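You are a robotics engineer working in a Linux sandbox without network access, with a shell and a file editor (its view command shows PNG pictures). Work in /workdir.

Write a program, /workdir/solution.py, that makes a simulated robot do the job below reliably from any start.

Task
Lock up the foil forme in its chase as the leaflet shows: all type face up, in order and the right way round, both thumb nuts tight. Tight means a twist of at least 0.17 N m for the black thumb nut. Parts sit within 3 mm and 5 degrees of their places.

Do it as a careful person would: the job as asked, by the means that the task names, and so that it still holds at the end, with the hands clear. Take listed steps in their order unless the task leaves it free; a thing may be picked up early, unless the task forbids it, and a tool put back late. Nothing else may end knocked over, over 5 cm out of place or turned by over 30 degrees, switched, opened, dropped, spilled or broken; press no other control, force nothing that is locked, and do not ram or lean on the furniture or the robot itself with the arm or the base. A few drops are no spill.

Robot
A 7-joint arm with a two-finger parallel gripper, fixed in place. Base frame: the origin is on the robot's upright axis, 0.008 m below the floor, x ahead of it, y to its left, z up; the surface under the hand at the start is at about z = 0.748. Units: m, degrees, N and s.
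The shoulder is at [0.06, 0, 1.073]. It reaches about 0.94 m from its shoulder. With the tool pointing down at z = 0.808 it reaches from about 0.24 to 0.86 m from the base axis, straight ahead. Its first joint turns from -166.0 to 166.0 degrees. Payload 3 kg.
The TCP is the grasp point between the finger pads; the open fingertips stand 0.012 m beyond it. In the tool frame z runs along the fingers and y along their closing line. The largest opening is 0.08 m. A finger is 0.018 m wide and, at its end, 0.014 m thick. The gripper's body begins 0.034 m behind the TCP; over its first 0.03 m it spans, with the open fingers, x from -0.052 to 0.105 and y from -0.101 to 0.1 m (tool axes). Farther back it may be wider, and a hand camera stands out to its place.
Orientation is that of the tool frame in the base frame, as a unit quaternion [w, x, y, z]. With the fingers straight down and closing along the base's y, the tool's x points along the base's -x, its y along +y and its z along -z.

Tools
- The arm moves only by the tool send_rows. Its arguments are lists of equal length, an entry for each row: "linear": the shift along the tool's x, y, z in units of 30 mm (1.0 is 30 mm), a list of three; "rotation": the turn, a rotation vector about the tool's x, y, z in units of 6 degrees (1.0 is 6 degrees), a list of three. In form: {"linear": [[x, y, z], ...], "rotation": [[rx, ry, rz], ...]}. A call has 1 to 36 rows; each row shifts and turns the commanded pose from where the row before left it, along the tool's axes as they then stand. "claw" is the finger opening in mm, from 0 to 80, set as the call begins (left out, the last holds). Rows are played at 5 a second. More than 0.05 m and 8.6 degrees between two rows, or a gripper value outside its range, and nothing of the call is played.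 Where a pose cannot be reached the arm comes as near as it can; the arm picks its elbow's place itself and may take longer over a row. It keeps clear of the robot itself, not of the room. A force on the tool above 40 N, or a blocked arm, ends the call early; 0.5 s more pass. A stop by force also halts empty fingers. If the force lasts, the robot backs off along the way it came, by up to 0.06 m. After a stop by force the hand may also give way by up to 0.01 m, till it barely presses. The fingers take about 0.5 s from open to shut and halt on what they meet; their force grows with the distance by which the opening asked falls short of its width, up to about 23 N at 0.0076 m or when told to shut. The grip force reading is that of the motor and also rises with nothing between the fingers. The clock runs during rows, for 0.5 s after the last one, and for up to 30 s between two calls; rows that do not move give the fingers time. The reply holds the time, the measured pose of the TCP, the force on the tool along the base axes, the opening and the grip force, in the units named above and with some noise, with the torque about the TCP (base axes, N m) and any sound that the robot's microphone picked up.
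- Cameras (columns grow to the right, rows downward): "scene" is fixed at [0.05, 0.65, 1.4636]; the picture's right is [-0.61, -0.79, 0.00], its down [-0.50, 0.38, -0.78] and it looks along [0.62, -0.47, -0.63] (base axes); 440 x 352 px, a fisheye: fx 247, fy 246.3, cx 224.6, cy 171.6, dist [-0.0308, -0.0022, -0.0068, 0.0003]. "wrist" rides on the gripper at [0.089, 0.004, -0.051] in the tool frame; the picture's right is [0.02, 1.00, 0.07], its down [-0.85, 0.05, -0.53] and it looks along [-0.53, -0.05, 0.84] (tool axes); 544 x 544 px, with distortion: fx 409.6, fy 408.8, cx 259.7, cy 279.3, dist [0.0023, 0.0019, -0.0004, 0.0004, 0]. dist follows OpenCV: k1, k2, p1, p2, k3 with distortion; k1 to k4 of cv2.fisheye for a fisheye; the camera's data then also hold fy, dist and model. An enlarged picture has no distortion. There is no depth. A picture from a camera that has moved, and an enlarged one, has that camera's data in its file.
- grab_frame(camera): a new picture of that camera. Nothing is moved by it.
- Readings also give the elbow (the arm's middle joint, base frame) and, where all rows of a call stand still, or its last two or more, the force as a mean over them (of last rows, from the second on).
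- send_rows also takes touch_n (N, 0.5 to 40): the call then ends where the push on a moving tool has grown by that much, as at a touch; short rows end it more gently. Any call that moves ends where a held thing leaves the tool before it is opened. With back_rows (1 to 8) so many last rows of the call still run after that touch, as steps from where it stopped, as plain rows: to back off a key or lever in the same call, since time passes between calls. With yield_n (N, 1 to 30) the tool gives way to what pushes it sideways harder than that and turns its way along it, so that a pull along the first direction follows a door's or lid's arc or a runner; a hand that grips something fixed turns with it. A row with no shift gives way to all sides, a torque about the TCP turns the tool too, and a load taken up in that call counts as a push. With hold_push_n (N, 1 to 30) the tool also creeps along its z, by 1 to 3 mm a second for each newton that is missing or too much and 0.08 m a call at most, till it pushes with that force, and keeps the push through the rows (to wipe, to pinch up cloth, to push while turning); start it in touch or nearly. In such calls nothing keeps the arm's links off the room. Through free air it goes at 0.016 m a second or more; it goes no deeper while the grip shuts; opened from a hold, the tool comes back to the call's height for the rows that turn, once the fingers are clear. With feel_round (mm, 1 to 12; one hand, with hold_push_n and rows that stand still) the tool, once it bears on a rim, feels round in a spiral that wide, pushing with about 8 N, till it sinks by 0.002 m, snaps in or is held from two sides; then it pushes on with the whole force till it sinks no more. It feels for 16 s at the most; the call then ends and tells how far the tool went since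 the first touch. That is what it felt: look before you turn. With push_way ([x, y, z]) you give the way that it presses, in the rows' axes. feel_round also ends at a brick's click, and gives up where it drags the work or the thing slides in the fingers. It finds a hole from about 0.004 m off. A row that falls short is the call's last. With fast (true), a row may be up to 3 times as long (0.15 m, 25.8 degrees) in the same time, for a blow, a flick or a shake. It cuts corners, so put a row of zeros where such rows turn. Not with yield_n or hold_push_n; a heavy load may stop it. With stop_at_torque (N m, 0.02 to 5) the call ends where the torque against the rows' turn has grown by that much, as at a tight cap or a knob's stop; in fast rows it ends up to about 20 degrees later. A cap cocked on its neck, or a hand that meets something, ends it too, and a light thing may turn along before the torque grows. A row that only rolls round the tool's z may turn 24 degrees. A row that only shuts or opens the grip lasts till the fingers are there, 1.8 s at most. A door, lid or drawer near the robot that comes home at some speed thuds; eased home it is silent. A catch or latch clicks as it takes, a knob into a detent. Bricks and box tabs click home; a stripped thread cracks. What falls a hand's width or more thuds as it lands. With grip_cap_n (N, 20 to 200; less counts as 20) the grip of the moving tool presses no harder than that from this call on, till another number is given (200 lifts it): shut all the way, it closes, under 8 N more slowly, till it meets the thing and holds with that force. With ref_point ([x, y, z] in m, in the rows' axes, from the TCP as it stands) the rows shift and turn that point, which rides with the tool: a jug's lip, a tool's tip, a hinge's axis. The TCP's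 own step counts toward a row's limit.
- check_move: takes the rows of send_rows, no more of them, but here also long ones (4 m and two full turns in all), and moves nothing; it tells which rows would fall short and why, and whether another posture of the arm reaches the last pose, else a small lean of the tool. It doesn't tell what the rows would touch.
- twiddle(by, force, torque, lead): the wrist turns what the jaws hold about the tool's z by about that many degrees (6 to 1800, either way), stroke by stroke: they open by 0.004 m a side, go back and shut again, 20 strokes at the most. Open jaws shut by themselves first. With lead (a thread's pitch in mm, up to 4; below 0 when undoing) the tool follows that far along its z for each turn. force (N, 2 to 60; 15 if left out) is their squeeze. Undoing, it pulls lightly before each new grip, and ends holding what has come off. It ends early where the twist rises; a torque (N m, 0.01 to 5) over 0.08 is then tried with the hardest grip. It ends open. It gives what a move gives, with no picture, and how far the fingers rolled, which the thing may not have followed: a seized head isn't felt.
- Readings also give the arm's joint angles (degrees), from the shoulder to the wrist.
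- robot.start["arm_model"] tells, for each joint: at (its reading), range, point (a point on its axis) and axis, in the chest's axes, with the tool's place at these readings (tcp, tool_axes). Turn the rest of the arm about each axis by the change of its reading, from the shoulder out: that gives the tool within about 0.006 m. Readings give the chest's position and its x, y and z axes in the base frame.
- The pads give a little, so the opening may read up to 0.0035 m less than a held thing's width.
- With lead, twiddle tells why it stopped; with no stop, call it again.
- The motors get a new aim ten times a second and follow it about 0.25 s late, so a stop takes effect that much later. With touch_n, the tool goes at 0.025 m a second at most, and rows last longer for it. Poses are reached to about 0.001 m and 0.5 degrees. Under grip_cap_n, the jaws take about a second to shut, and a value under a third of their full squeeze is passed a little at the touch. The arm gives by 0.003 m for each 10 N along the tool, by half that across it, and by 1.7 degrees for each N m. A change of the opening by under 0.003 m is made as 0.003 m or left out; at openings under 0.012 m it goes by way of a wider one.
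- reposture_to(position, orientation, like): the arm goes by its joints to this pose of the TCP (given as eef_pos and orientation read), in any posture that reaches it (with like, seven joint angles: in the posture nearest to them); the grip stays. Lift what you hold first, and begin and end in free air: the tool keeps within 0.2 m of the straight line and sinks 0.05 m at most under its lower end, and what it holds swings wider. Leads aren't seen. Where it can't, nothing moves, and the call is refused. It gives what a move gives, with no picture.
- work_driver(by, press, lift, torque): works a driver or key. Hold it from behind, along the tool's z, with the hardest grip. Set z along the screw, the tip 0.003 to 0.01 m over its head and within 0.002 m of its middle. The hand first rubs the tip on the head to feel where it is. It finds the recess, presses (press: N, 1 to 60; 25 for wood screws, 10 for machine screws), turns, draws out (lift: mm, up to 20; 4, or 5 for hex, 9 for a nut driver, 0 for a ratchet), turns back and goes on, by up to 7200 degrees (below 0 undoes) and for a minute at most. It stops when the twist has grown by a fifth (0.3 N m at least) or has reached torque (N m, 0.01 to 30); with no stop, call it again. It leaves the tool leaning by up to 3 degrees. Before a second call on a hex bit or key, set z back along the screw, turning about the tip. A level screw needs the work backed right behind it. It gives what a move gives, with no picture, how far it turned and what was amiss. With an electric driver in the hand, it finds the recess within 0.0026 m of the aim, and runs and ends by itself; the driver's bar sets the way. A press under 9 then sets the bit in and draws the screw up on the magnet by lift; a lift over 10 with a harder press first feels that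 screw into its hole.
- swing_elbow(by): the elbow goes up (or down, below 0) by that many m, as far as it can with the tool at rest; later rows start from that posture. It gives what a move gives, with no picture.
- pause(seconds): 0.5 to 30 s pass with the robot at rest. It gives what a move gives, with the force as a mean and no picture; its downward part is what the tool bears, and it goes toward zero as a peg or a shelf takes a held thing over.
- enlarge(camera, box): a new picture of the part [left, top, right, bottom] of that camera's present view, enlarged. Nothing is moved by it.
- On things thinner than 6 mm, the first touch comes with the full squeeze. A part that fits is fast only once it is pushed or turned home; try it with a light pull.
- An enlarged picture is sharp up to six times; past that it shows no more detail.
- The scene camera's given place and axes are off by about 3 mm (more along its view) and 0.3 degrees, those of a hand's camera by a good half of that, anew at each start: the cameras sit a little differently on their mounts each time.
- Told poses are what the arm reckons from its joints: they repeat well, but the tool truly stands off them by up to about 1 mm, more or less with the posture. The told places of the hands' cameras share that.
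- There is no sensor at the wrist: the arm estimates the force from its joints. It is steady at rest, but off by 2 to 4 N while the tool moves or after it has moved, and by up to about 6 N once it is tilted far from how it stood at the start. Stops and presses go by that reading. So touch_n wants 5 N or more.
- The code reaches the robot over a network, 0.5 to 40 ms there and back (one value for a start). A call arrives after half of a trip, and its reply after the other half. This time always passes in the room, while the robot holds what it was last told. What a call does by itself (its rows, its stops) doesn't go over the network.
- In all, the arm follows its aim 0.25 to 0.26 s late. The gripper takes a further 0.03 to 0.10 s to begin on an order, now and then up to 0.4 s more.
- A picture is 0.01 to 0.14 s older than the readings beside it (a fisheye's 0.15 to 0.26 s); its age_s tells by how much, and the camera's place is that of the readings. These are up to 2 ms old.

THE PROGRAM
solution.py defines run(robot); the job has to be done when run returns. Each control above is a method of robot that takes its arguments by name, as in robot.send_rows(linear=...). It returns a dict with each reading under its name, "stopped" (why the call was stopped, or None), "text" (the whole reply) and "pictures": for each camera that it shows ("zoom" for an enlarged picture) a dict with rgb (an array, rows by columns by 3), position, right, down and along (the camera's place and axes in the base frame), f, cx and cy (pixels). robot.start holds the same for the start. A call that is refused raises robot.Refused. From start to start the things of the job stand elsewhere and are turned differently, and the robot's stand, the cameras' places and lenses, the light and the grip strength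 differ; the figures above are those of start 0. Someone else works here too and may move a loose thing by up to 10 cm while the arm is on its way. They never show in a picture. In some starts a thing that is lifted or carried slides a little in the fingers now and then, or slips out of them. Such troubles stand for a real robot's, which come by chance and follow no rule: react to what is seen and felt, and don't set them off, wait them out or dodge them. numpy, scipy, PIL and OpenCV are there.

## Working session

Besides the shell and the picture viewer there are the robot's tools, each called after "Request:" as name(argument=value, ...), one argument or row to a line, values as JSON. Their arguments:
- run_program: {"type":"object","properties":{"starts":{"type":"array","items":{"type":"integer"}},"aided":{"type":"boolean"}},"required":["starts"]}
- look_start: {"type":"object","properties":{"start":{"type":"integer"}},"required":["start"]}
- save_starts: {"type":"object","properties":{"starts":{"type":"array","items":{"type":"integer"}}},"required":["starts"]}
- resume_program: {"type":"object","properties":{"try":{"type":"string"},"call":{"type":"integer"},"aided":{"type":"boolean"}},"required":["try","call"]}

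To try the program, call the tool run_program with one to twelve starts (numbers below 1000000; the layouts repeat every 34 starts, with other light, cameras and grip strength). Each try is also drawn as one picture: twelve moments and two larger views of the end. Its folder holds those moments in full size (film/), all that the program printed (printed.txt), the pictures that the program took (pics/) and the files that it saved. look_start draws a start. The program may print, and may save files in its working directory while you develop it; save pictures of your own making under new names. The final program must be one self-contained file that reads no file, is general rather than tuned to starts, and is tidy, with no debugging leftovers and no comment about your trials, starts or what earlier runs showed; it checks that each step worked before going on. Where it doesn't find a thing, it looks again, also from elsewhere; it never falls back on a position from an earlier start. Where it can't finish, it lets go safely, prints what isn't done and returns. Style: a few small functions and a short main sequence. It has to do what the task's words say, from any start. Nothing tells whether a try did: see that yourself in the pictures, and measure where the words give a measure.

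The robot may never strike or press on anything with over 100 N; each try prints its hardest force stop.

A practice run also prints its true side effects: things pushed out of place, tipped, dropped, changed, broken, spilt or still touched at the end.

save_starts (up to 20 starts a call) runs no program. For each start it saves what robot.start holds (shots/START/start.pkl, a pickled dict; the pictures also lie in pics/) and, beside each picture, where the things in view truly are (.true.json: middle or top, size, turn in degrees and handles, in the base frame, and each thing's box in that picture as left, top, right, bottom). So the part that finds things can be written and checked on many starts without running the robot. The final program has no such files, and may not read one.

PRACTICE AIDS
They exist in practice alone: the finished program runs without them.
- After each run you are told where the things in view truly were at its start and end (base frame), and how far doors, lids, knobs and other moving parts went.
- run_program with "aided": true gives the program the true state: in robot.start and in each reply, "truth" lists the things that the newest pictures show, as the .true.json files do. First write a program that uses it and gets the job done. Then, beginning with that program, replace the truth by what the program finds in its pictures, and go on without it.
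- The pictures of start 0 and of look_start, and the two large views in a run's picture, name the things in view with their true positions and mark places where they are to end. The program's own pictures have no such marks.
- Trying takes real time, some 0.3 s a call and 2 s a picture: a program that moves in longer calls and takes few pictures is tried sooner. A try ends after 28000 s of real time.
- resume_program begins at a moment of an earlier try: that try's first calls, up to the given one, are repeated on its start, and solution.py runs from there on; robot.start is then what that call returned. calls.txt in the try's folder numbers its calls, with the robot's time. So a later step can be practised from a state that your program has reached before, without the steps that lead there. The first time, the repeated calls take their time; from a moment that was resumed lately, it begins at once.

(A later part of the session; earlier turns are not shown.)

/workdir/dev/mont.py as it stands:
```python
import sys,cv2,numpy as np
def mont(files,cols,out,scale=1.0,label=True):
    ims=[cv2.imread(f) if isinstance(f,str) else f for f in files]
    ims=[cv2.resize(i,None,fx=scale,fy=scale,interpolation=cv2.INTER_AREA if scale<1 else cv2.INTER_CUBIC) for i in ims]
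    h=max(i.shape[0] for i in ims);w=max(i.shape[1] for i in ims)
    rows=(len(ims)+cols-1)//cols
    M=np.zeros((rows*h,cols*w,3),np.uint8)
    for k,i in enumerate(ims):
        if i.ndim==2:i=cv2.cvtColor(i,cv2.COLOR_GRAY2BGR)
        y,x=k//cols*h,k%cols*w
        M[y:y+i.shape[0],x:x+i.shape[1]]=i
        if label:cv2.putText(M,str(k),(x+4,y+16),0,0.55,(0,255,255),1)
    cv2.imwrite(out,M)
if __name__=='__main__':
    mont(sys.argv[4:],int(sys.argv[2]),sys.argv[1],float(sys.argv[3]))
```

Request:
run_program(
  starts=[0],
  aided=true,
)

```text
start 0: the program ran to its end; ended at 114 s after 96 calls; force stops 0; side effects: none; picture: runs/007_start0/film.png
truly, at the start (base frame, m): steel chase middle [0.563, 0.357, 0.761], turned -51.0 degrees; red head furniture middle [0.762, -0.006, 0.754], turned -69.0 degrees; beech reglet middle [0.795, 0.272, 0.754], turned -33.0 degrees; green furniture middle [0.221, 0.766, 0.754], turned 96.0 degrees; green furniture middle [0.522, 0.61, 0.754], turned 104.0 degrees; brass rule middle [0.428, 0.738, 0.759], turned -111.0 degrees; brass rule middle [0.499, 0.178, 0.759], turned -55.0 degrees; peace character type middle [0.277, 0.485, 0.759], turned -17.0 degrees; level character type middle [0.742, 0.191, 0.759], turned 62.0 degrees; enter character type middle [0.658, 0.187, 0.759], turned 59.0 degrees; exit character type middle [0.298, 0.573, 0.759], turned 110.0 degrees; flower ornament middle [0.357, 0.622, 0.759], turned 134.0 degrees; figure seven type middle [0.899, 0.131, 0.759], turned 159.0 degrees; figure two type middle [0.707, 0.429, 0.759], turned 149.0 degrees; figure nought type middle [0.378, 0.443, 0.759], turned -56.0 degrees; figure two type middle [0.578, 0.138,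 0.759], turned 143.0 degrees
truly, at the end (base frame, m): steel chase middle [0.563, 0.357, 0.761], turned -51.0 degrees; red head furniture middle [0.762, -0.006, 0.754], turned -69.0 degrees; beech reglet middle [0.795, 0.272, 0.754], turned -33.0 degrees; green furniture middle [0.221, 0.766, 0.754], turned 96.0 degrees; green furniture middle [0.522, 0.61, 0.754], turned 104.0 degrees; peace character type middle [0.277, 0.485, 0.759], turned -17.0 degrees; level character type middle [0.742, 0.191, 0.759], turned 62.0 degrees; enter character type middle [0.658, 0.187, 0.759], turned 59.0 degrees; exit character type middle [0.298, 0.573, 0.759], turned 110.0 degrees; figure two type middle [0.707, 0.429, 0.759], turned 149.0 degrees; figure nought type middle [0.378, 0.443, 0.759], turned -56.0 degrees; figure two type middle [0.578, 0.138, 0.759], turned 143.0 degrees; flower ornament middle [0.459, 0.596, 0.759], turned 157.0 degrees; wedge quoin middle [0.603, 0.028, 0.754], turned 146.0 degrees; door card carton middle [0.595, 0.988, 0.793], turned -49.0 degrees
```

```bash
cd /workdir; d=$(ls -d runs/* | tail -1); python3 dev/mont.py v/m.png 7 0.5 $(ls $d/pics/*.png | tail -n +4)
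```

```text
(no output)
```

View /workdir/v/m.png

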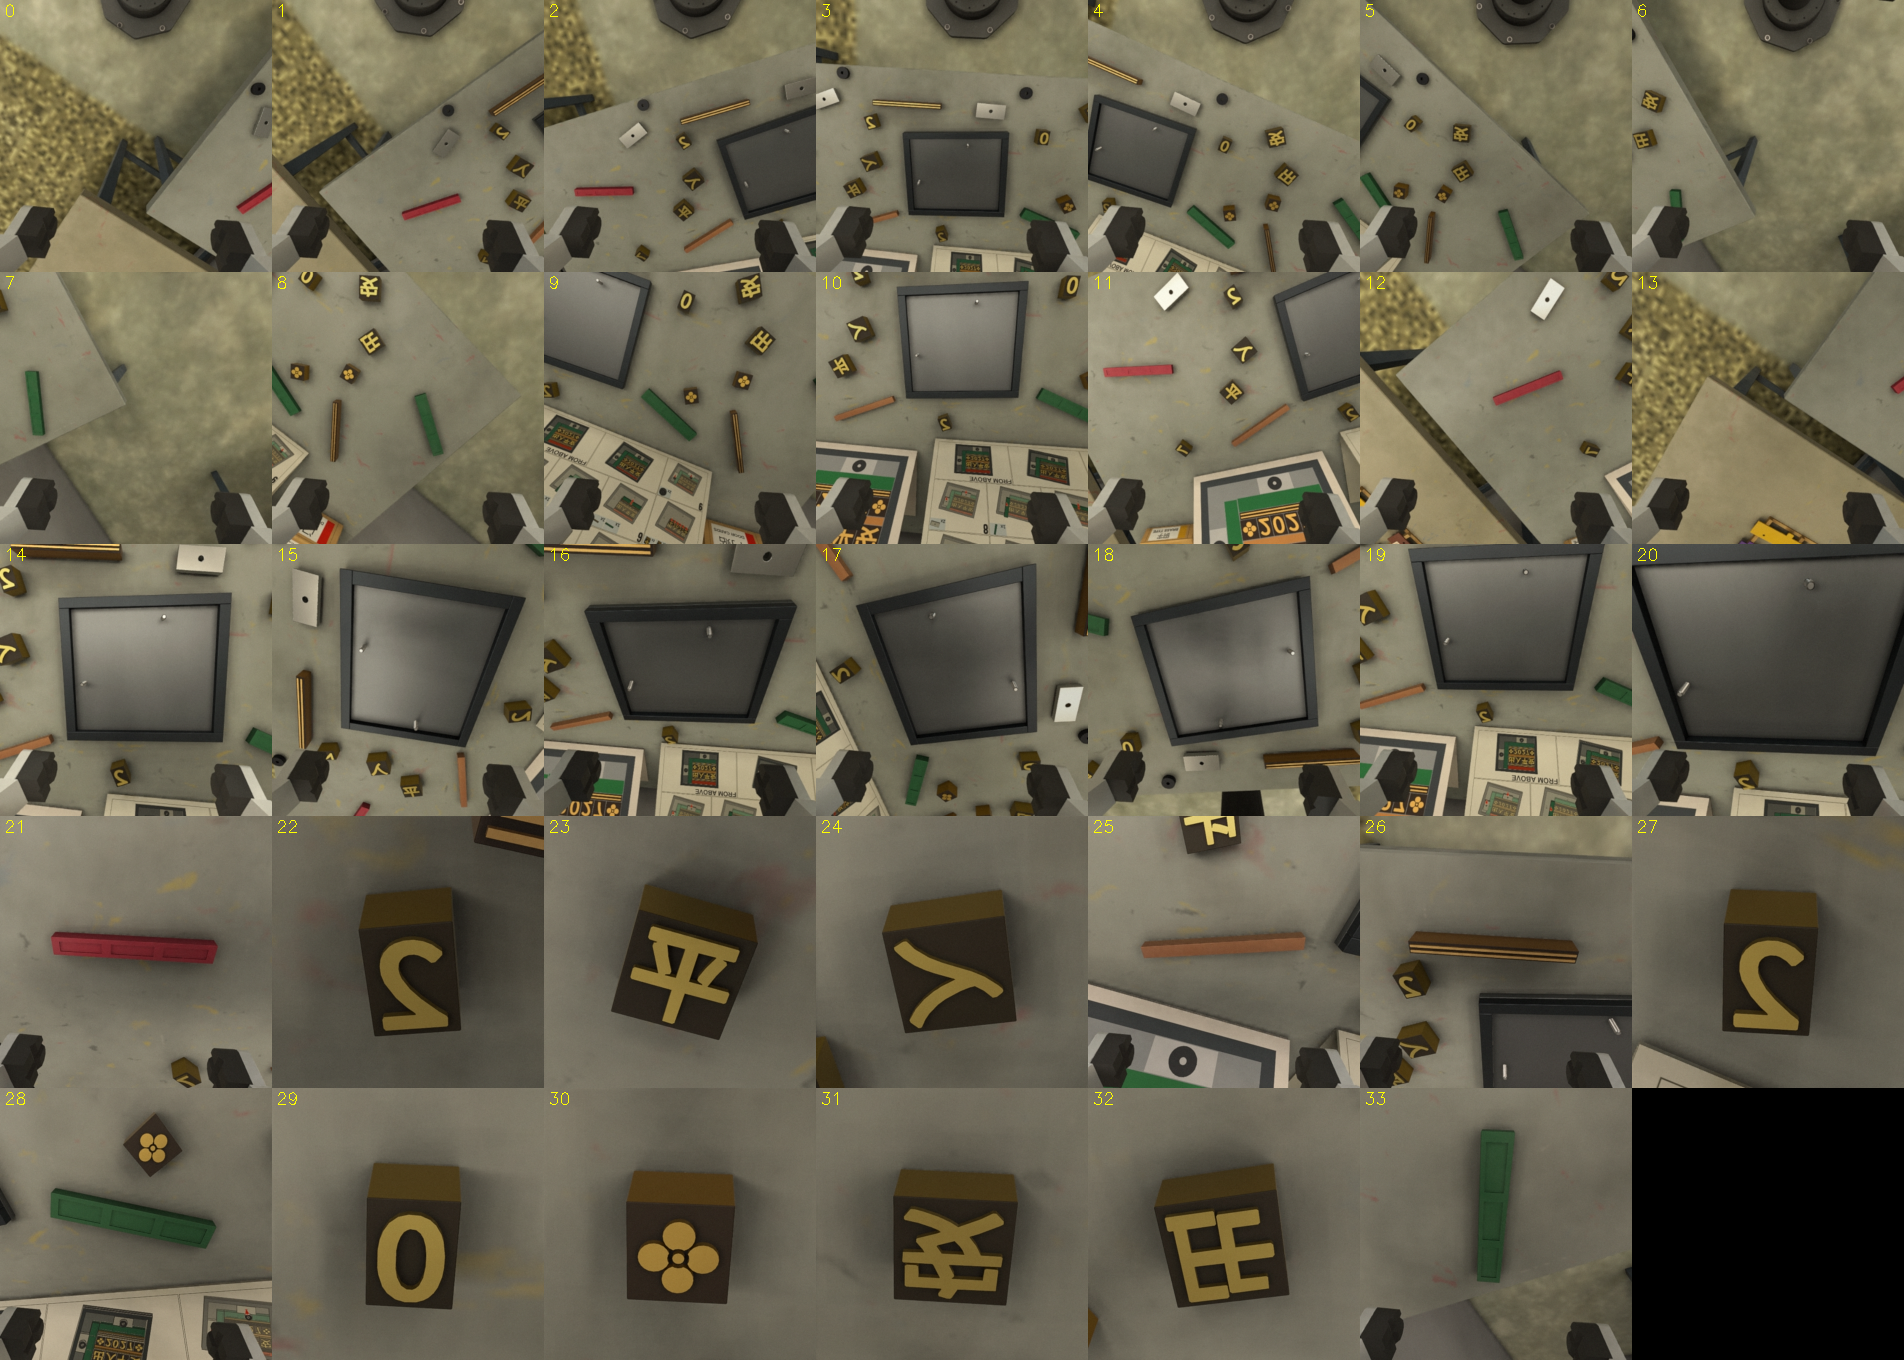

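Request:
run_program(
  starts=[1,2,3,4,5,6,7,8,9,10,11,13],
  aided=true,
)

```text
start 1: the program ran to its end; ended at 117 s after 100 calls; force stops 0; side effects: none; picture: runs/008_start1/film.png
truly, at the start (base frame, m): steel chase middle [0.491, 0.403, 0.754], turned 57.0 degrees; red head furniture middle [0.081, 0.671, 0.747], turned 26.0 degrees; beech reglet middle [0.69, -0.039, 0.747], turned -136.0 degrees; green furniture middle [0.425, 0.636, 0.747], turned 124.0 degrees; green furniture middle [0.766, 0.274, 0.747], turned -50.0 degrees; brass rule middle [0.257, 0.665, 0.753], turned 135.0 degrees; brass rule middle [0.684, 0.223, 0.753], turned -56.0 degrees; peace character type middle [0.19, 0.431, 0.753], turned -22.0 degrees; level character type middle [0.171, 0.59, 0.753], turned 164.0 degrees; enter character type middle [0.592, 0.135, 0.753], turned 139.0 degrees; exit character type middle [0.282, 0.486, 0.753], turned -50.0 degrees; flower ornament middle [0.539, 0.012, 0.753], turned -158.0 degrees; figure seven type middle [0.548, 0.188, 0.753], turned 141.0 degrees; figure two type middle [0.276, 0.555, 0.753], turned 79.0 degrees; figure nought type middle [0.575, 0.04, 0.753], turned -135.0 degrees; flower ornament middle [0.487, 0.128, 0.753], turned -85.0 degrees
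truly, at the end (base frame, m): steel chase middle [0.491, 0.403, 0.754], turned 57.0 degrees; red head furniture middle [0.081, 0.671, 0.747], turned 26.0 degrees; beech reglet middle [0.69, -0.039, 0.747], turned -136.0 degrees; green furniture middle [0.425, 0.636, 0.747], turned 124.0 degrees; green furniture middle [0.766, 0.274, 0.747], turned -50.0 degrees; brass rule middle [0.257, 0.665, 0.753], turned 135.0 degrees; brass rule middle [0.684, 0.223, 0.753], turned -56.0 degrees; peace character type middle [0.19, 0.431, 0.753], turned -22.0 degrees; level character type middle [0.171, 0.59, 0.753], turned 164.0 degrees; enter character type middle [0.592, 0.135, 0.753], turned 139.0 degrees; exit character type middle [0.282, 0.486, 0.753], turned -50.0 degrees; flower ornament middle [0.539, 0.012, 0.753], turned -158.0 degrees; figure seven type middle [0.548, 0.188, 0.753], turned 141.0 degrees; figure two type middle [0.276, 0.555, 0.753], turned 79.0 degrees; figure nought type middle [0.575, 0.04, 0.753], turned -135.0 degrees; flower ornament middle [0.487, 0.128, 0.753], turned -85.0 degrees

start 2: the program ran to its end; ended at 120 s after 98 calls; force stops 0; side effects: none; picture: runs/008_start2/film.png
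truly, at the start (base frame, m): steel chase middle [0.585, 0.116, 0.76], turned -81.0 degrees; red head furniture middle [0.673, -0.25, 0.753], turned -55.0 degrees; beech reglet middle [0.542, -0.377, 0.753], turned -79.0 degrees; green furniture middle [0.666, 0.646, 0.753], turned 134.0 degrees; green furniture middle [0.515, 0.631, 0.753], turned 2.0 degrees; brass rule middle [0.681, 0.304, 0.759], turned -175.0 degrees; brass rule middle [0.463, -0.08, 0.759], turned 152.0 degrees; peace character type middle [0.703, 0.454, 0.759], turned -33.0 degrees; level character type middle [0.545, -0.172, 0.759], turned -52.0 degrees; enter character type middle [0.424, 0.354, 0.759], turned -56.0 degrees; exit character type middle [0.665, -0.111, 0.759], turned 30.0 degrees; flower ornament middle [0.42, 0.18, 0.759], turned -166.0 degrees; figure seven type middle [0.602, 0.459, 0.759], turned -125.0 degrees; figure two type middle [0.427, -0.344, 0.759], turned 94.0 degrees; figure nought type middle [0.477, -0.146, 0.759], turned 16.0 degrees; figure two type middle [0.533, 0.373, 0.759], turned 152.0 degrees
truly, at the end (base frame, m): steel chase middle [0.585, 0.116, 0.76], turned -81.0 degrees; green furniture middle [0.666, 0.646, 0.753], turned 134.0 degrees; green furniture middle [0.515, 0.631, 0.753], turned 2.0 degrees; brass rule middle [0.681, 0.304, 0.759], turned -175.0 degrees; brass rule middle [0.463, -0.08, 0.759], turned 152.0 degrees; enter character type middle [0.424, 0.354, 0.759], turned -56.0 degrees; flower ornament middle [0.42, 0.18, 0.759], turned -166.0 degrees; figure two type middle [0.427, -0.344, 0.759], turned 94.0 degrees; figure nought type middle [0.477, -0.146, 0.759], turned 16.0 degrees; flower ornament middle [0.468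, 0.316, 0.759], turned 70.0 degrees; wedge quoin middle [0.531, 0.52, 0.753], turned 111.0 degrees; wedge quoin middle [0.42, 0.085, 0.753], turned -112.0 degrees; black thumb nut middle [0.407, 0.225, 0.752], turned 125.0 degrees; black thumb nut middle [0.438, -0.024, 0.752], turned -58.0 degrees; door card carton middle [0.944, 0.674, 0.792], turned -103.0 degrees

start 3: the program ran to its end; ended at 115 s after 100 calls; force stops 0; side effects: none; picture: runs/008_start3/film.png
truly, at the start (base frame, m): steel chase middle [0.597, 0.232, 0.756], turned -65.0 degrees; red head furniture middle [0.597, 0.584, 0.749], turned 69.0 degrees; beech reglet middle [0.406, 0.693, 0.749], turned 164.0 degrees; green furniture middle [0.788, -0.097, 0.749], turned -71.0 degrees; green furniture middle [0.685, -0.254, 0.749], turned -10.0 degrees; brass rule middle [0.534, 0.435, 0.755], turned -55.0 degrees; brass rule middle [0.517, -0.111, 0.755], turned -170.0 degrees; peace character type middle [0.453, 0.518, 0.755], turned -61.0 degrees; level character type middle [0.635, -0.101, 0.755], turned 170.0 degrees; enter character type middle [0.575, -0.275, 0.755], turned 144.0 degrees; exit character type middle [0.709, -0.124, 0.755], turned -86.0 degrees; flower ornament middle [0.627, -0.037, 0.755], turned -168.0 degrees; figure seven type middle [0.458, 0.332, 0.755], turned 59.0 degrees; figure two type middle [0.589, -0.155, 0.755], turned -23.0 degrees; figure nought type middle [0.456, 0.403, 0.755], turned -89.0 degrees; figure two type middle [0.314, 0.511, 0.755], turned 115.0 degrees
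truly, at the end (base frame, m): steel chase middle [0.597, 0.232, 0.756], turned -65.0 degrees; red head furniture middle [0.597, 0.584, 0.749], turned 69.0 degrees; beech reglet middle [0.406, 0.693, 0.749], turned 164.0 degrees; green furniture middle [0.788, -0.097, 0.749], turned -71.0 degrees; green furniture middle [0.685, -0.254, 0.749], turned -10.0 degrees; brass rule middle [0.534, 0.435, 0.755], turned -55.0 degrees; brass rule middle [0.517, -0.111, 0.755], turned -170.0 degrees; peace character type middle [0.453, 0.518, 0.755], turned -61.0 degrees; level character type middle [0.635, -0.101, 0.755], turned 170.0 degrees; enter character type middle [0.575, -0.275, 0.755], turned 144.0 degrees; exit character type middle [0.709, -0.124, 0.755], turned -86.0 degrees; flower ornament middle [0.627, -0.037, 0.755], turned -168.0 degrees; figure two type middle [0.589, -0.155, 0.755], turned -23.0 degrees; figure nought type middle [0.456, 0.403, 0.755], turned -89.0 degrees; figure two type middle [0.314, 0.511, 0.755], turned 115.0 degrees; flower ornament middle [0.375, 0.451, 0.755], turned -88.0 degrees

start 4: the program ran to its end; ended at 103 s after 88 calls; force stops 0; side effects: none; picture: runs/008_start4/film.png
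truly, at the start (base frame, m): steel chase middle [0.609, 0.376, 0.751], turned -77.0 degrees; red head furniture middle [0.74, 0.164, 0.744], turned 165.0 degrees; beech reglet middle [0.491, 0.828, 0.744], turned 173.0 degrees; green furniture middle [0.738, 0.628, 0.744], turned -32.0 degrees; green furniture middle [0.796, -0.108, 0.744], turned -149.0 degrees; brass rule middle [0.632, 0.626, 0.749], turned -70.0 degrees; brass rule middle [0.756, 0.401, 0.749], turned -62.0 degrees; peace character type middle [0.711, 0.556, 0.749], turned -137.0 degrees; level character type middle [0.464, 0.727, 0.749], turned -167.0 degrees; enter character type middle [0.656, 0.733, 0.749], turned 31.0 degrees; exit character type middle [0.796, 0.049, 0.749], turned -156.0 degrees; flower ornament middle [0.525, 0.64, 0.749], turned -22.0 degrees; figure seven type middle [0.468, 0.594, 0.749], turned 10.0 degrees; figure two type middle [0.593, -0.033, 0.749], turned 41.0 degrees; figure nought type middle [0.62, 0.202, 0.749], turned 106.0 degrees; figure two type middle [0.562, 0.193, 0.749], turned -4.0 degrees
truly, at the end (base frame, m): steel chase middle [0.609, 0.376, 0.751], turned -77.0 degrees; red head furniture middle [0.74, 0.164, 0.744], turned 165.0 degrees; beech reglet middle [0.491, 0.828, 0.744], turned 173.0 degrees; green furniture middle [0.738, 0.628, 0.744], turned -32.0 degrees; green furniture middle [0.796, -0.108, 0.744], turned -149.0 degrees; brass rule middle [0.632, 0.626, 0.749], turned -70.0 degrees; brass rule middle [0.756, 0.401, 0.749], turned -62.0 degrees; level character type middle [0.464, 0.727, 0.749], turned -167.0 degrees; enter character type middle [0.656, 0.733, 0.749], turned 31.0 degrees; exit character type middle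 [0.796, 0.049, 0.749], turned -156.0 degrees; flower ornament middle [0.525, 0.64, 0.749], turned -22.0 degrees; figure seven type middle [0.468, 0.594, 0.749], turned 10.0 degrees; figure nought type middle [0.62, 0.202, 0.749], turned 106.0 degrees; figure two type middle [0.562, 0.193, 0.749], turned -4.0 degrees; wedge quoin middle [0.403, 0.643, 0.744], turned -153.0 degrees; leaflet middle [0.915, 0.632, 0.87], turned -73.0 degrees

start 5: the program ran to its end; ended at 118 s after 101 calls; force stops 0; side effects: none; picture: runs/008_start5/film.png
truly, at the start (base frame, m): steel chase middle [0.408, 0.523, 0.752], turned -124.0 degrees; red head furniture middle [0.031, 0.722, 0.745], turned -37.0 degrees; beech reglet middle [0.635, 0.467, 0.745], turned -49.0 degrees; green furniture middle [-0.034, 0.642, 0.745], turned 175.0 degrees; green furniture middle [0.728, 0.19, 0.745], turned -134.0 degrees; brass rule middle [0.224, 0.779, 0.751], turned 119.0 degrees; brass rule middle [0.591, 0.066, 0.751], turned -44.0 degrees; peace character type middle [0.618, 0.215, 0.751], turned -163.0 degrees; level character type middle [0.691, 0.234, 0.751], turned -57.0 degrees; enter character type middle [0.476, 0.2, 0.751], turned 8.0 degrees; exit character type middle [0.216, 0.443, 0.751], turned 164.0 degrees; flower ornament middle [0.759, 0.324, 0.751], turned -115.0 degrees; figure seven type middle [0.173, 0.666, 0.751], turned 68.0 degrees; figure two type middle [0.214, 0.594, 0.751], turned 44.0 degrees; figure nought type middle [0.107, 0.608, 0.751], turned -131.0 degrees; figure two type middle [0.544, 0.31, 0.751], turned 3.0 degrees
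truly, at the end (base frame, m): steel chase middle [0.408, 0.523, 0.752], turned -124.0 degrees; red head furniture middle [0.031, 0.722, 0.745], turned -37.0 degrees; beech reglet middle [0.635, 0.467, 0.745], turned -49.0 degrees; green furniture middle [-0.034, 0.642, 0.745], turned 175.0 degrees; green furniture middle [0.728, 0.19, 0.745], turned -134.0 degrees; brass rule middle [0.224, 0.779, 0.751], turned 119.0 degrees; brass rule middle [0.591, 0.066, 0.751], turned -44.0 degrees; peace character type middle [0.618, 0.215, 0.751], turned -163.0 degrees; level character type middle [0.691, 0.234, 0.751], turned -57.0 degrees; enter character type middle [0.476, 0.2, 0.751], turned 8.0 degrees; exit character type middle [0.216, 0.443, 0.751], turned 164.0 degrees; flower ornament middle [0.759, 0.324, 0.751], turned -115.0 degrees; figure seven type middle [0.173, 0.666, 0.751], turned 68.0 degrees; figure two type middle [0.214, 0.594, 0.751], turned 44.0 degrees; figure nought type middle [0.107, 0.608, 0.751], turned -131.0 degrees; figure two type middle [0.544, 0.31, 0.751], turned 3.0 degrees

start 6: the program ran to its end; ended at 111 s after 96 calls; force stops 0; side effects: none; picture: runs/008_start6/film.png
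truly, at the start (base frame, m): steel chase middle [0.522, 0.367, 0.746], turned -48.0 degrees; red head furniture middle [0.868, 0.073, 0.739], turned 133.0 degrees; beech reglet middle [0.275, 0.782, 0.739], turned -117.0 degrees; green furniture middle [0.523, 0.6, 0.739], turned 29.0 degrees; green furniture middle [0.643, -0.039, 0.739], turned -145.0 degrees; brass rule middle [0.365, 0.677, 0.745], turned -52.0 degrees; brass rule middle [0.647, 0.44, 0.745], turned 122.0 degrees; peace character type middle [0.647, 0.192, 0.745], turned 119.0 degrees; level character type middle [0.189, 0.615, 0.745], turned -171.0 degrees; enter character type middle [0.262, 0.617, 0.745], turned 151.0 degrees; exit character type middle [0.34, 0.572, 0.745], turned -138.0 degrees; flower ornament middle [0.238, 0.461, 0.745], turned -104.0 degrees; figure seven type middle [0.587, 0.21, 0.745], turned -124.0 degrees; figure two type middle [0.337, 0.503, 0.745], turned -172.0 degrees; figure nought type middle [0.606, 0.034, 0.745], turned -163.0 degrees; figure two type middle [0.595, 0.11, 0.745], turned 24.0 degrees
truly, at the end (base frame, m): steel chase middle [0.522, 0.367, 0.746], turned -48.0 degrees; red head furniture middle [0.868, 0.073, 0.739], turned 133.0 degrees; beech reglet middle [0.275, 0.782, 0.739], turned -117.0 degrees; green furniture middle [0.643, -0.039, 0.739], turned -145.0 degrees; brass rule middle [0.365, 0.677, 0.745], turned -52.0 degrees; peace character type middle [0.647, 0.192, 0.745], turned 119.0 degrees; level character type middle [0.189, 0.615, 0.745], turned -171.0 degrees; enter character type middle [0.262, 0.617, 0.745], turned 151.0 degrees; flower ornament middle [0.238, 0.461, 0.745], turned -104.0 degrees; figure seven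 type middle [0.587, 0.21, 0.745], turned -124.0 degrees; figure nought type middle [0.606, 0.034, 0.745], turned -163.0 degrees; figure two type middle [0.595, 0.11, 0.745], turned 24.0 degrees; flower ornament middle [0.539, 0.113, 0.745], turned 176.0 degrees

start 7: the program ran to its end; ended at 114 s after 100 calls; force stops 0; side effects: none; picture: runs/008_start7/film.png
truly, at the start (base frame, m): steel chase middle [0.393, 0.407, 0.754], turned -60.0 degrees; red head furniture middle [0.752, 0.17, 0.747], turned -70.0 degrees; beech reglet middle [0.596, -0.053, 0.747], turned -22.0 degrees; green furniture middle [0.483, 0.542, 0.747], turned -70.0 degrees; green furniture middle [0.374, 0.724, 0.747], turned 132.0 degrees; brass rule middle [0.29, 0.671, 0.753], turned 122.0 degrees; brass rule middle [0.608, 0.114, 0.753], turned 114.0 degrees; peace character type middle [0.551, 0.308, 0.753], turned 11.0 degrees; level character type middle [0.519, 0.231, 0.753], turned -144.0 degrees; enter character type middle [0.462, 0.071, 0.753], turned 96.0 degrees; exit character type middle [0.227, 0.613, 0.753], turned -72.0 degrees; flower ornament middle [0.248, 0.549, 0.753], turned 78.0 degrees; figure two type middle [0.673, 0.312, 0.753], turned -129.0 degrees; figure nought type middle [0.423, 0.132, 0.753], turned -16.0 degrees; figure two type middle [0.142, 0.474, 0.753], turned 107.0 degrees; flower ornament middle [0.244, 0.496, 0.753], turned 161.0 degrees
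truly, at the end (base frame, m): steel chase middle [0.393, 0.407, 0.754], turned -60.0 degrees; red head furniture middle [0.752, 0.17, 0.747], turned -70.0 degrees; beech reglet middle [0.596, -0.053, 0.747], turned -22.0 degrees; green furniture middle [0.483, 0.542, 0.747], turned -70.0 degrees; green furniture middle [0.374, 0.724, 0.747], turned 132.0 degrees; brass rule middle [0.29, 0.671, 0.753], turned 122.0 degrees; brass rule middle [0.608, 0.114, 0.753], turned 114.0 degrees; peace character type middle [0.551, 0.308, 0.753], turned 11.0 degrees; level character type middle [0.519, 0.231, 0.753], turned -144.0 degrees; enter character type middle [0.462, 0.071, 0.753], turned 96.0 degrees; exit character type middle [0.227, 0.613, 0.753], turned -72.0 degrees; flower ornament middle [0.248, 0.549, 0.753], turned 78.0 degrees; figure seven type middle [0.096, 0.602, 0.753], turned -92.0 degrees; figure two type middle [0.673, 0.312, 0.753], turned -129.0 degrees; figure nought type middle [0.423, 0.132, 0.753], turned -16.0 degrees; figure two type middle [0.142, 0.474, 0.753], turned 107.0 degrees

start 8: the program ran to its end; ended at 112 s after 95 calls; force stops 0; side effects: none; picture: runs/008_start8/film.png
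truly, at the start (base frame, m): steel chase middle [0.584, 0.452, 0.758], turned 23.0 degrees; red head furniture middle [0.862, 0.213, 0.751], turned -38.0 degrees; beech reglet middle [0.201, 0.768, 0.751], turned -105.0 degrees; green furniture middle [0.511, 0.649, 0.751], turned 128.0 degrees; green furniture middle [0.697, 0.112, 0.751], turned 102.0 degrees; brass rule middle [0.374, 0.648, 0.757], turned -32.0 degrees; brass rule middle [0.813, -0.013, 0.757], turned 86.0 degrees; peace character type middle [0.189, 0.627, 0.757], turned -59.0 degrees; level character type middle [0.669, 0.265, 0.757], turned 112.0 degrees; enter character type middle [0.734, 0.347, 0.757], turned 14.0 degrees; exit character type middle [0.277, 0.584, 0.757], turned 132.0 degrees; flower ornament middle [0.261, 0.453, 0.757], turned -21.0 degrees; figure seven type middle [0.772, 0.199, 0.757], turned -142.0 degrees; figure two type middle [0.553, 0.212, 0.757], turned 151.0 degrees; figure nought type middle [0.345, 0.448, 0.757], turned 124.0 degrees; figure two type middle [0.311, 0.478, 0.757], turned -158.0 degrees
truly, at the end (base frame, m): steel chase middle [0.584, 0.452, 0.758], turned 23.0 degrees; red head furniture middle [0.862, 0.213, 0.751], turned -38.0 degrees; beech reglet middle [0.201, 0.768, 0.751], turned -105.0 degrees; green furniture middle [0.511, 0.649, 0.751], turned 128.0 degrees; green furniture middle [0.697, 0.112, 0.751], turned 102.0 degrees; brass rule middle [0.813, -0.013, 0.757], turned 86.0 degrees; level character type middle [0.669, 0.265, 0.757], turned 112.0 degrees; enter character type middle [0.734, 0.347, 0.757], turned 14.0 degrees; exit character type middle [0.277, 0.584, 0.757], turned 132.0 degrees; figure seven type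 middle [0.772, 0.199, 0.757], turned -142.0 degrees; figure two type middle [0.553, 0.212, 0.757], turned 151.0 degrees; figure nought type middle [0.345, 0.448, 0.757], turned 124.0 degrees; figure two type middle [0.311, 0.478, 0.757], turned -158.0 degrees; wedge quoin middle [0.399, 0.378, 0.751], turned -72.0 degrees; wedge quoin middle [0.376, 0.5, 0.751], turned -32.0 degrees; door card carton middle [0.538, 1.036, 0.79], turned -61.0 degrees

start 9: the program ran to its end; ended at 116 s after 100 calls; force stops 0; side effects: none; picture: runs/008_start9/film.png
truly, at the start (base frame, m): steel chase middle [0.402, 0.408, 0.762], turned 166.0 degrees; red head furniture middle [0.714, 0.254, 0.755], turned 15.0 degrees; beech reglet middle [0.28, 0.637, 0.755], turned -115.0 degrees; green furniture middle [-0.024, 0.595, 0.755], turned -124.0 degrees; green furniture middle [0.621, 0.084, 0.755], turned -77.0 degrees; brass rule middle [0.133, 0.728, 0.76], turned -23.0 degrees; brass rule middle [0.713, 0.374, 0.76], turned -54.0 degrees; peace character type middle [0.584, 0.209, 0.76], turned -20.0 degrees; level character type middle [0.196, 0.451, 0.76], turned 119.0 degrees; enter character type middle [0.752, 0.17, 0.76], turned -25.0 degrees; exit character type middle [0.07, 0.586, 0.76], turned 78.0 degrees; flower ornament middle [0.228, 0.527, 0.76], turned -28.0 degrees; figure seven type middle [0.529, 0.269, 0.76], turned -149.0 degrees; figure two type middle [0.136, 0.411, 0.76], turned 33.0 degrees; figure nought type middle [0.639, 0.303, 0.76], turned 44.0 degrees; figure two type middle [0.13, 0.541, 0.76], turned 11.0 degrees
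truly, at the end (base frame, m): steel chase middle [0.402, 0.408, 0.762], turned 166.0 degrees; red head furniture middle [0.714, 0.254, 0.755], turned 15.0 degrees; beech reglet middle [0.28, 0.637, 0.755], turned -115.0 degrees; green furniture middle [-0.024, 0.595, 0.755], turned -124.0 degrees; green furniture middle [0.621, 0.084, 0.755], turned -77.0 degrees; brass rule middle [0.133, 0.728, 0.76], turned -23.0 degrees; brass rule middle [0.713, 0.374, 0.76], turned -54.0 degrees; peace character type middle [0.584, 0.209, 0.76], turned -20.0 degrees; level character type middle [0.196, 0.451, 0.76], turned 119.0 degrees; enter character type middle [0.752, 0.17, 0.76], turned -25.0 degrees; exit character type middle [0.07, 0.586, 0.76], turned 78.0 degrees; flower ornament middle [0.228, 0.527, 0.76], turned -28.0 degrees; figure seven type middle [0.529, 0.269, 0.76], turned -149.0 degrees; figure two type middle [0.136, 0.411, 0.76], turned 33.0 degrees; figure nought type middle [0.639, 0.303, 0.76], turned 44.0 degrees; figure two type middle [0.13, 0.541, 0.76], turned 11.0 degrees

start 10: the program ran to its end; ended at 117 s after 100 calls; force stops 0; side effects: none; picture: runs/008_start10/film.png
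truly, at the start (base frame, m): steel chase middle [0.431, -0.348, 0.747], turned -45.0 degrees; red head furniture middle [0.726, -0.222, 0.74], turned -125.0 degrees; beech reglet middle [0.751, -0.094, 0.74], turned -56.0 degrees; green furniture middle [0.292, -0.558, 0.74], turned 43.0 degrees; green furniture middle [0.135, -0.658, 0.74], turned 136.0 degrees; brass rule middle [0.655, -0.152, 0.746], turned -39.0 degrees; brass rule middle [0.392, -0.623, 0.746], turned -166.0 degrees; peace character type middle [0.659, -0.029, 0.746], turned 171.0 degrees; level character type middle [0.538, -0.073, 0.746], turned -58.0 degrees; enter character type middle [0.276, -0.499, 0.746], turned 153.0 degrees; exit character type middle [0.278, -0.651, 0.746], turned -53.0 degrees; flower ornament middle [0.466, -0.143, 0.746], turned -131.0 degrees; figure seven type middle [0.55, -0.153, 0.746], turned 134.0 degrees; figure two type middle [0.172, -0.549, 0.746], turned -115.0 degrees; figure nought type middle [0.092, -0.549, 0.746], turned 28.0 degrees; figure two type middle [0.643, -0.205, 0.746], turned -129.0 degrees
truly, at the end (base frame, m): steel chase middle [0.431, -0.348, 0.747], turned -45.0 degrees; red head furniture middle [0.726, -0.222, 0.74], turned -125.0 degrees; beech reglet middle [0.751, -0.094, 0.74], turned -56.0 degrees; green furniture middle [0.292, -0.558, 0.74], turned 43.0 degrees; green furniture middle [0.135, -0.658, 0.74], turned 136.0 degrees; brass rule middle [0.655, -0.152, 0.746], turned -39.0 degrees; brass rule middle [0.392, -0.623, 0.746], turned -166.0 degrees; peace character type middle [0.659, -0.029, 0.746], turned 171.0 degrees; level character type middle [0.538, -0.073, 0.746], turned -58.0 degrees; enter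 character type middle [0.276, -0.499, 0.746], turned 153.0 degrees; exit character type middle [0.278, -0.651, 0.746], turned -53.0 degrees; flower ornament middle [0.466, -0.143, 0.746], turned -131.0 degrees; figure seven type middle [0.55, -0.153, 0.746], turned 134.0 degrees; figure two type middle [0.172, -0.549, 0.746], turned -115.0 degrees; figure nought type middle [0.092, -0.549, 0.746], turned 28.0 degrees; figure two type middle [0.643, -0.205, 0.746], turned -129.0 degrees

start 11: the program ran to its end; ended at 112 s after 94 calls; force stops 0; side effects: none; picture: runs/008_start11/film.png
truly, at the start (base frame, m): steel chase middle [0.573, 0.329, 0.746], turned -55.0 degrees; red head furniture middle [0.552, 0.676, 0.739], turned -72.0 degrees; beech reglet middle [0.402, 0.664, 0.739], turned -7.0 degrees; green furniture middle [0.872, 0.145, 0.739], turned -68.0 degrees; green furniture middle [0.726, -0.131, 0.739], turned -52.0 degrees; brass rule middle [0.683, 0.552, 0.744], turned 122.0 degrees; brass rule middle [0.807, 0.287, 0.744], turned 24.0 degrees; peace character type middle [0.705, 0.157, 0.744], turned -142.0 degrees; level character type middle [0.802, -0.031, 0.744], turned 0.0 degrees; enter character type middle [0.62, 0.015, 0.744], turned -68.0 degrees; exit character type middle [0.422, 0.483, 0.744], turned 44.0 degrees; flower ornament middle [0.35, 0.434, 0.744], turned 162.0 degrees; figure seven type middle [0.729, 0.055, 0.744], turned 125.0 degrees; figure two type middle [0.355, 0.569, 0.744], turned -102.0 degrees; figure nought type middle [0.678, 0.101, 0.744], turned 152.0 degrees; figure two type middle [0.549, 0.55, 0.744], turned 16.0 degrees
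truly, at the end (base frame, m): steel chase middle [0.573, 0.329, 0.746], turned -55.0 degrees; red head furniture middle [0.552, 0.676, 0.739], turned -72.0 degrees; beech reglet middle [0.402, 0.664, 0.739], turned -7.0 degrees; green furniture middle [0.872, 0.145, 0.739], turned -68.0 degrees; green furniture middle [0.726, -0.131, 0.739], turned -52.0 degrees; brass rule middle [0.683, 0.552, 0.744], turned 122.0 degrees; brass rule middle [0.807, 0.287, 0.744], turned 24.0 degrees; peace character type middle [0.705, 0.157, 0.744], turned -142.0 degrees; level character type middle [0.802, -0.031, 0.744], turned 0.0 degrees; enter character type middle [0.62, 0.015, 0.744], turned -68.0 degrees; flower ornament middle [0.35, 0.434, 0.744], turned 162.0 degrees; figure seven type middle [0.729, 0.055, 0.744], turned 125.0 degrees; figure nought type middle [0.678, 0.101, 0.744], turned 152.0 degrees; wedge quoin middle [0.591, 0.152, 0.739], turned 25.0 degrees; wedge quoin middle [0.799, 0.424, 0.739], turned -20.0 degrees; black thumb nut middle [0.503, 0.173, 0.738], turned -44.0 degrees

start 13: the program ran to its end; ended at 115 s after 93 calls; force stops 0; side effects: none; picture: runs/008_start13/film.png
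truly, at the start (base frame, m): steel chase middle [0.552, 0.473, 0.748], turned 128.0 degrees; red head furniture middle [0.77, 0.254, 0.741], turned -84.0 degrees; beech reglet middle [0.291, 0.83, 0.741], turned 124.0 degrees; green furniture middle [0.171, 0.787, 0.741], turned 42.0 degrees; green furniture middle [0.773, -0.022, 0.741], turned -3.0 degrees; brass rule middle [0.427, 0.773, 0.747], turned -73.0 degrees; brass rule middle [0.66, 0.274, 0.747], turned 143.0 degrees; peace character type middle [0.38, 0.278, 0.747], turned -123.0 degrees; level character type middle [0.212, 0.57, 0.747], turned -123.0 degrees; enter character type middle [0.351, 0.586, 0.747], turned 28.0 degrees; exit character type middle [0.735, 0.164, 0.747], turned -174.0 degrees; flower ornament middle [0.474, 0.096, 0.747], turned 86.0 degrees; figure seven type middle [0.251, 0.619, 0.747], turned -71.0 degrees; figure two type middle [0.3, 0.71, 0.747], turned -80.0 degrees; figure nought type middle [0.565, 0.143, 0.747], turned -89.0 degrees; figure two type middle [0.315, 0.517, 0.747], turned -126.0 degrees
truly, at the end (base frame, m): steel chase middle [0.552, 0.473, 0.748], turned 128.0 degrees; red head furniture middle [0.77, 0.254, 0.741], turned -84.0 degrees; beech reglet middle [0.291, 0.83, 0.741], turned 124.0 degrees; green furniture middle [0.171, 0.787, 0.741], turned 42.0 degrees; green furniture middle [0.773, -0.022, 0.741], turned -3.0 degrees; brass rule middle [0.427, 0.773, 0.747], turned -73.0 degrees; brass rule middle [0.66, 0.274, 0.747], turned 143.0 degrees; peace character type middle [0.38, 0.278, 0.747], turned -123.0 degrees; level character type middle [0.212, 0.57, 0.747], turned -123.0 degrees; enter character type middle [0.351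, 0.586, 0.747], turned 28.0 degrees; exit character type middle [0.735, 0.164, 0.747], turned -174.0 degrees; flower ornament middle [0.474, 0.096, 0.747], turned 86.0 degrees; figure seven type middle [0.251, 0.619, 0.747], turned -71.0 degrees; figure two type middle [0.3, 0.71, 0.747], turned -80.0 degrees; figure nought type middle [0.565, 0.143, 0.747], turned -89.0 degrees; figure two type middle [0.315, 0.517, 0.747], turned -126.0 degrees
```

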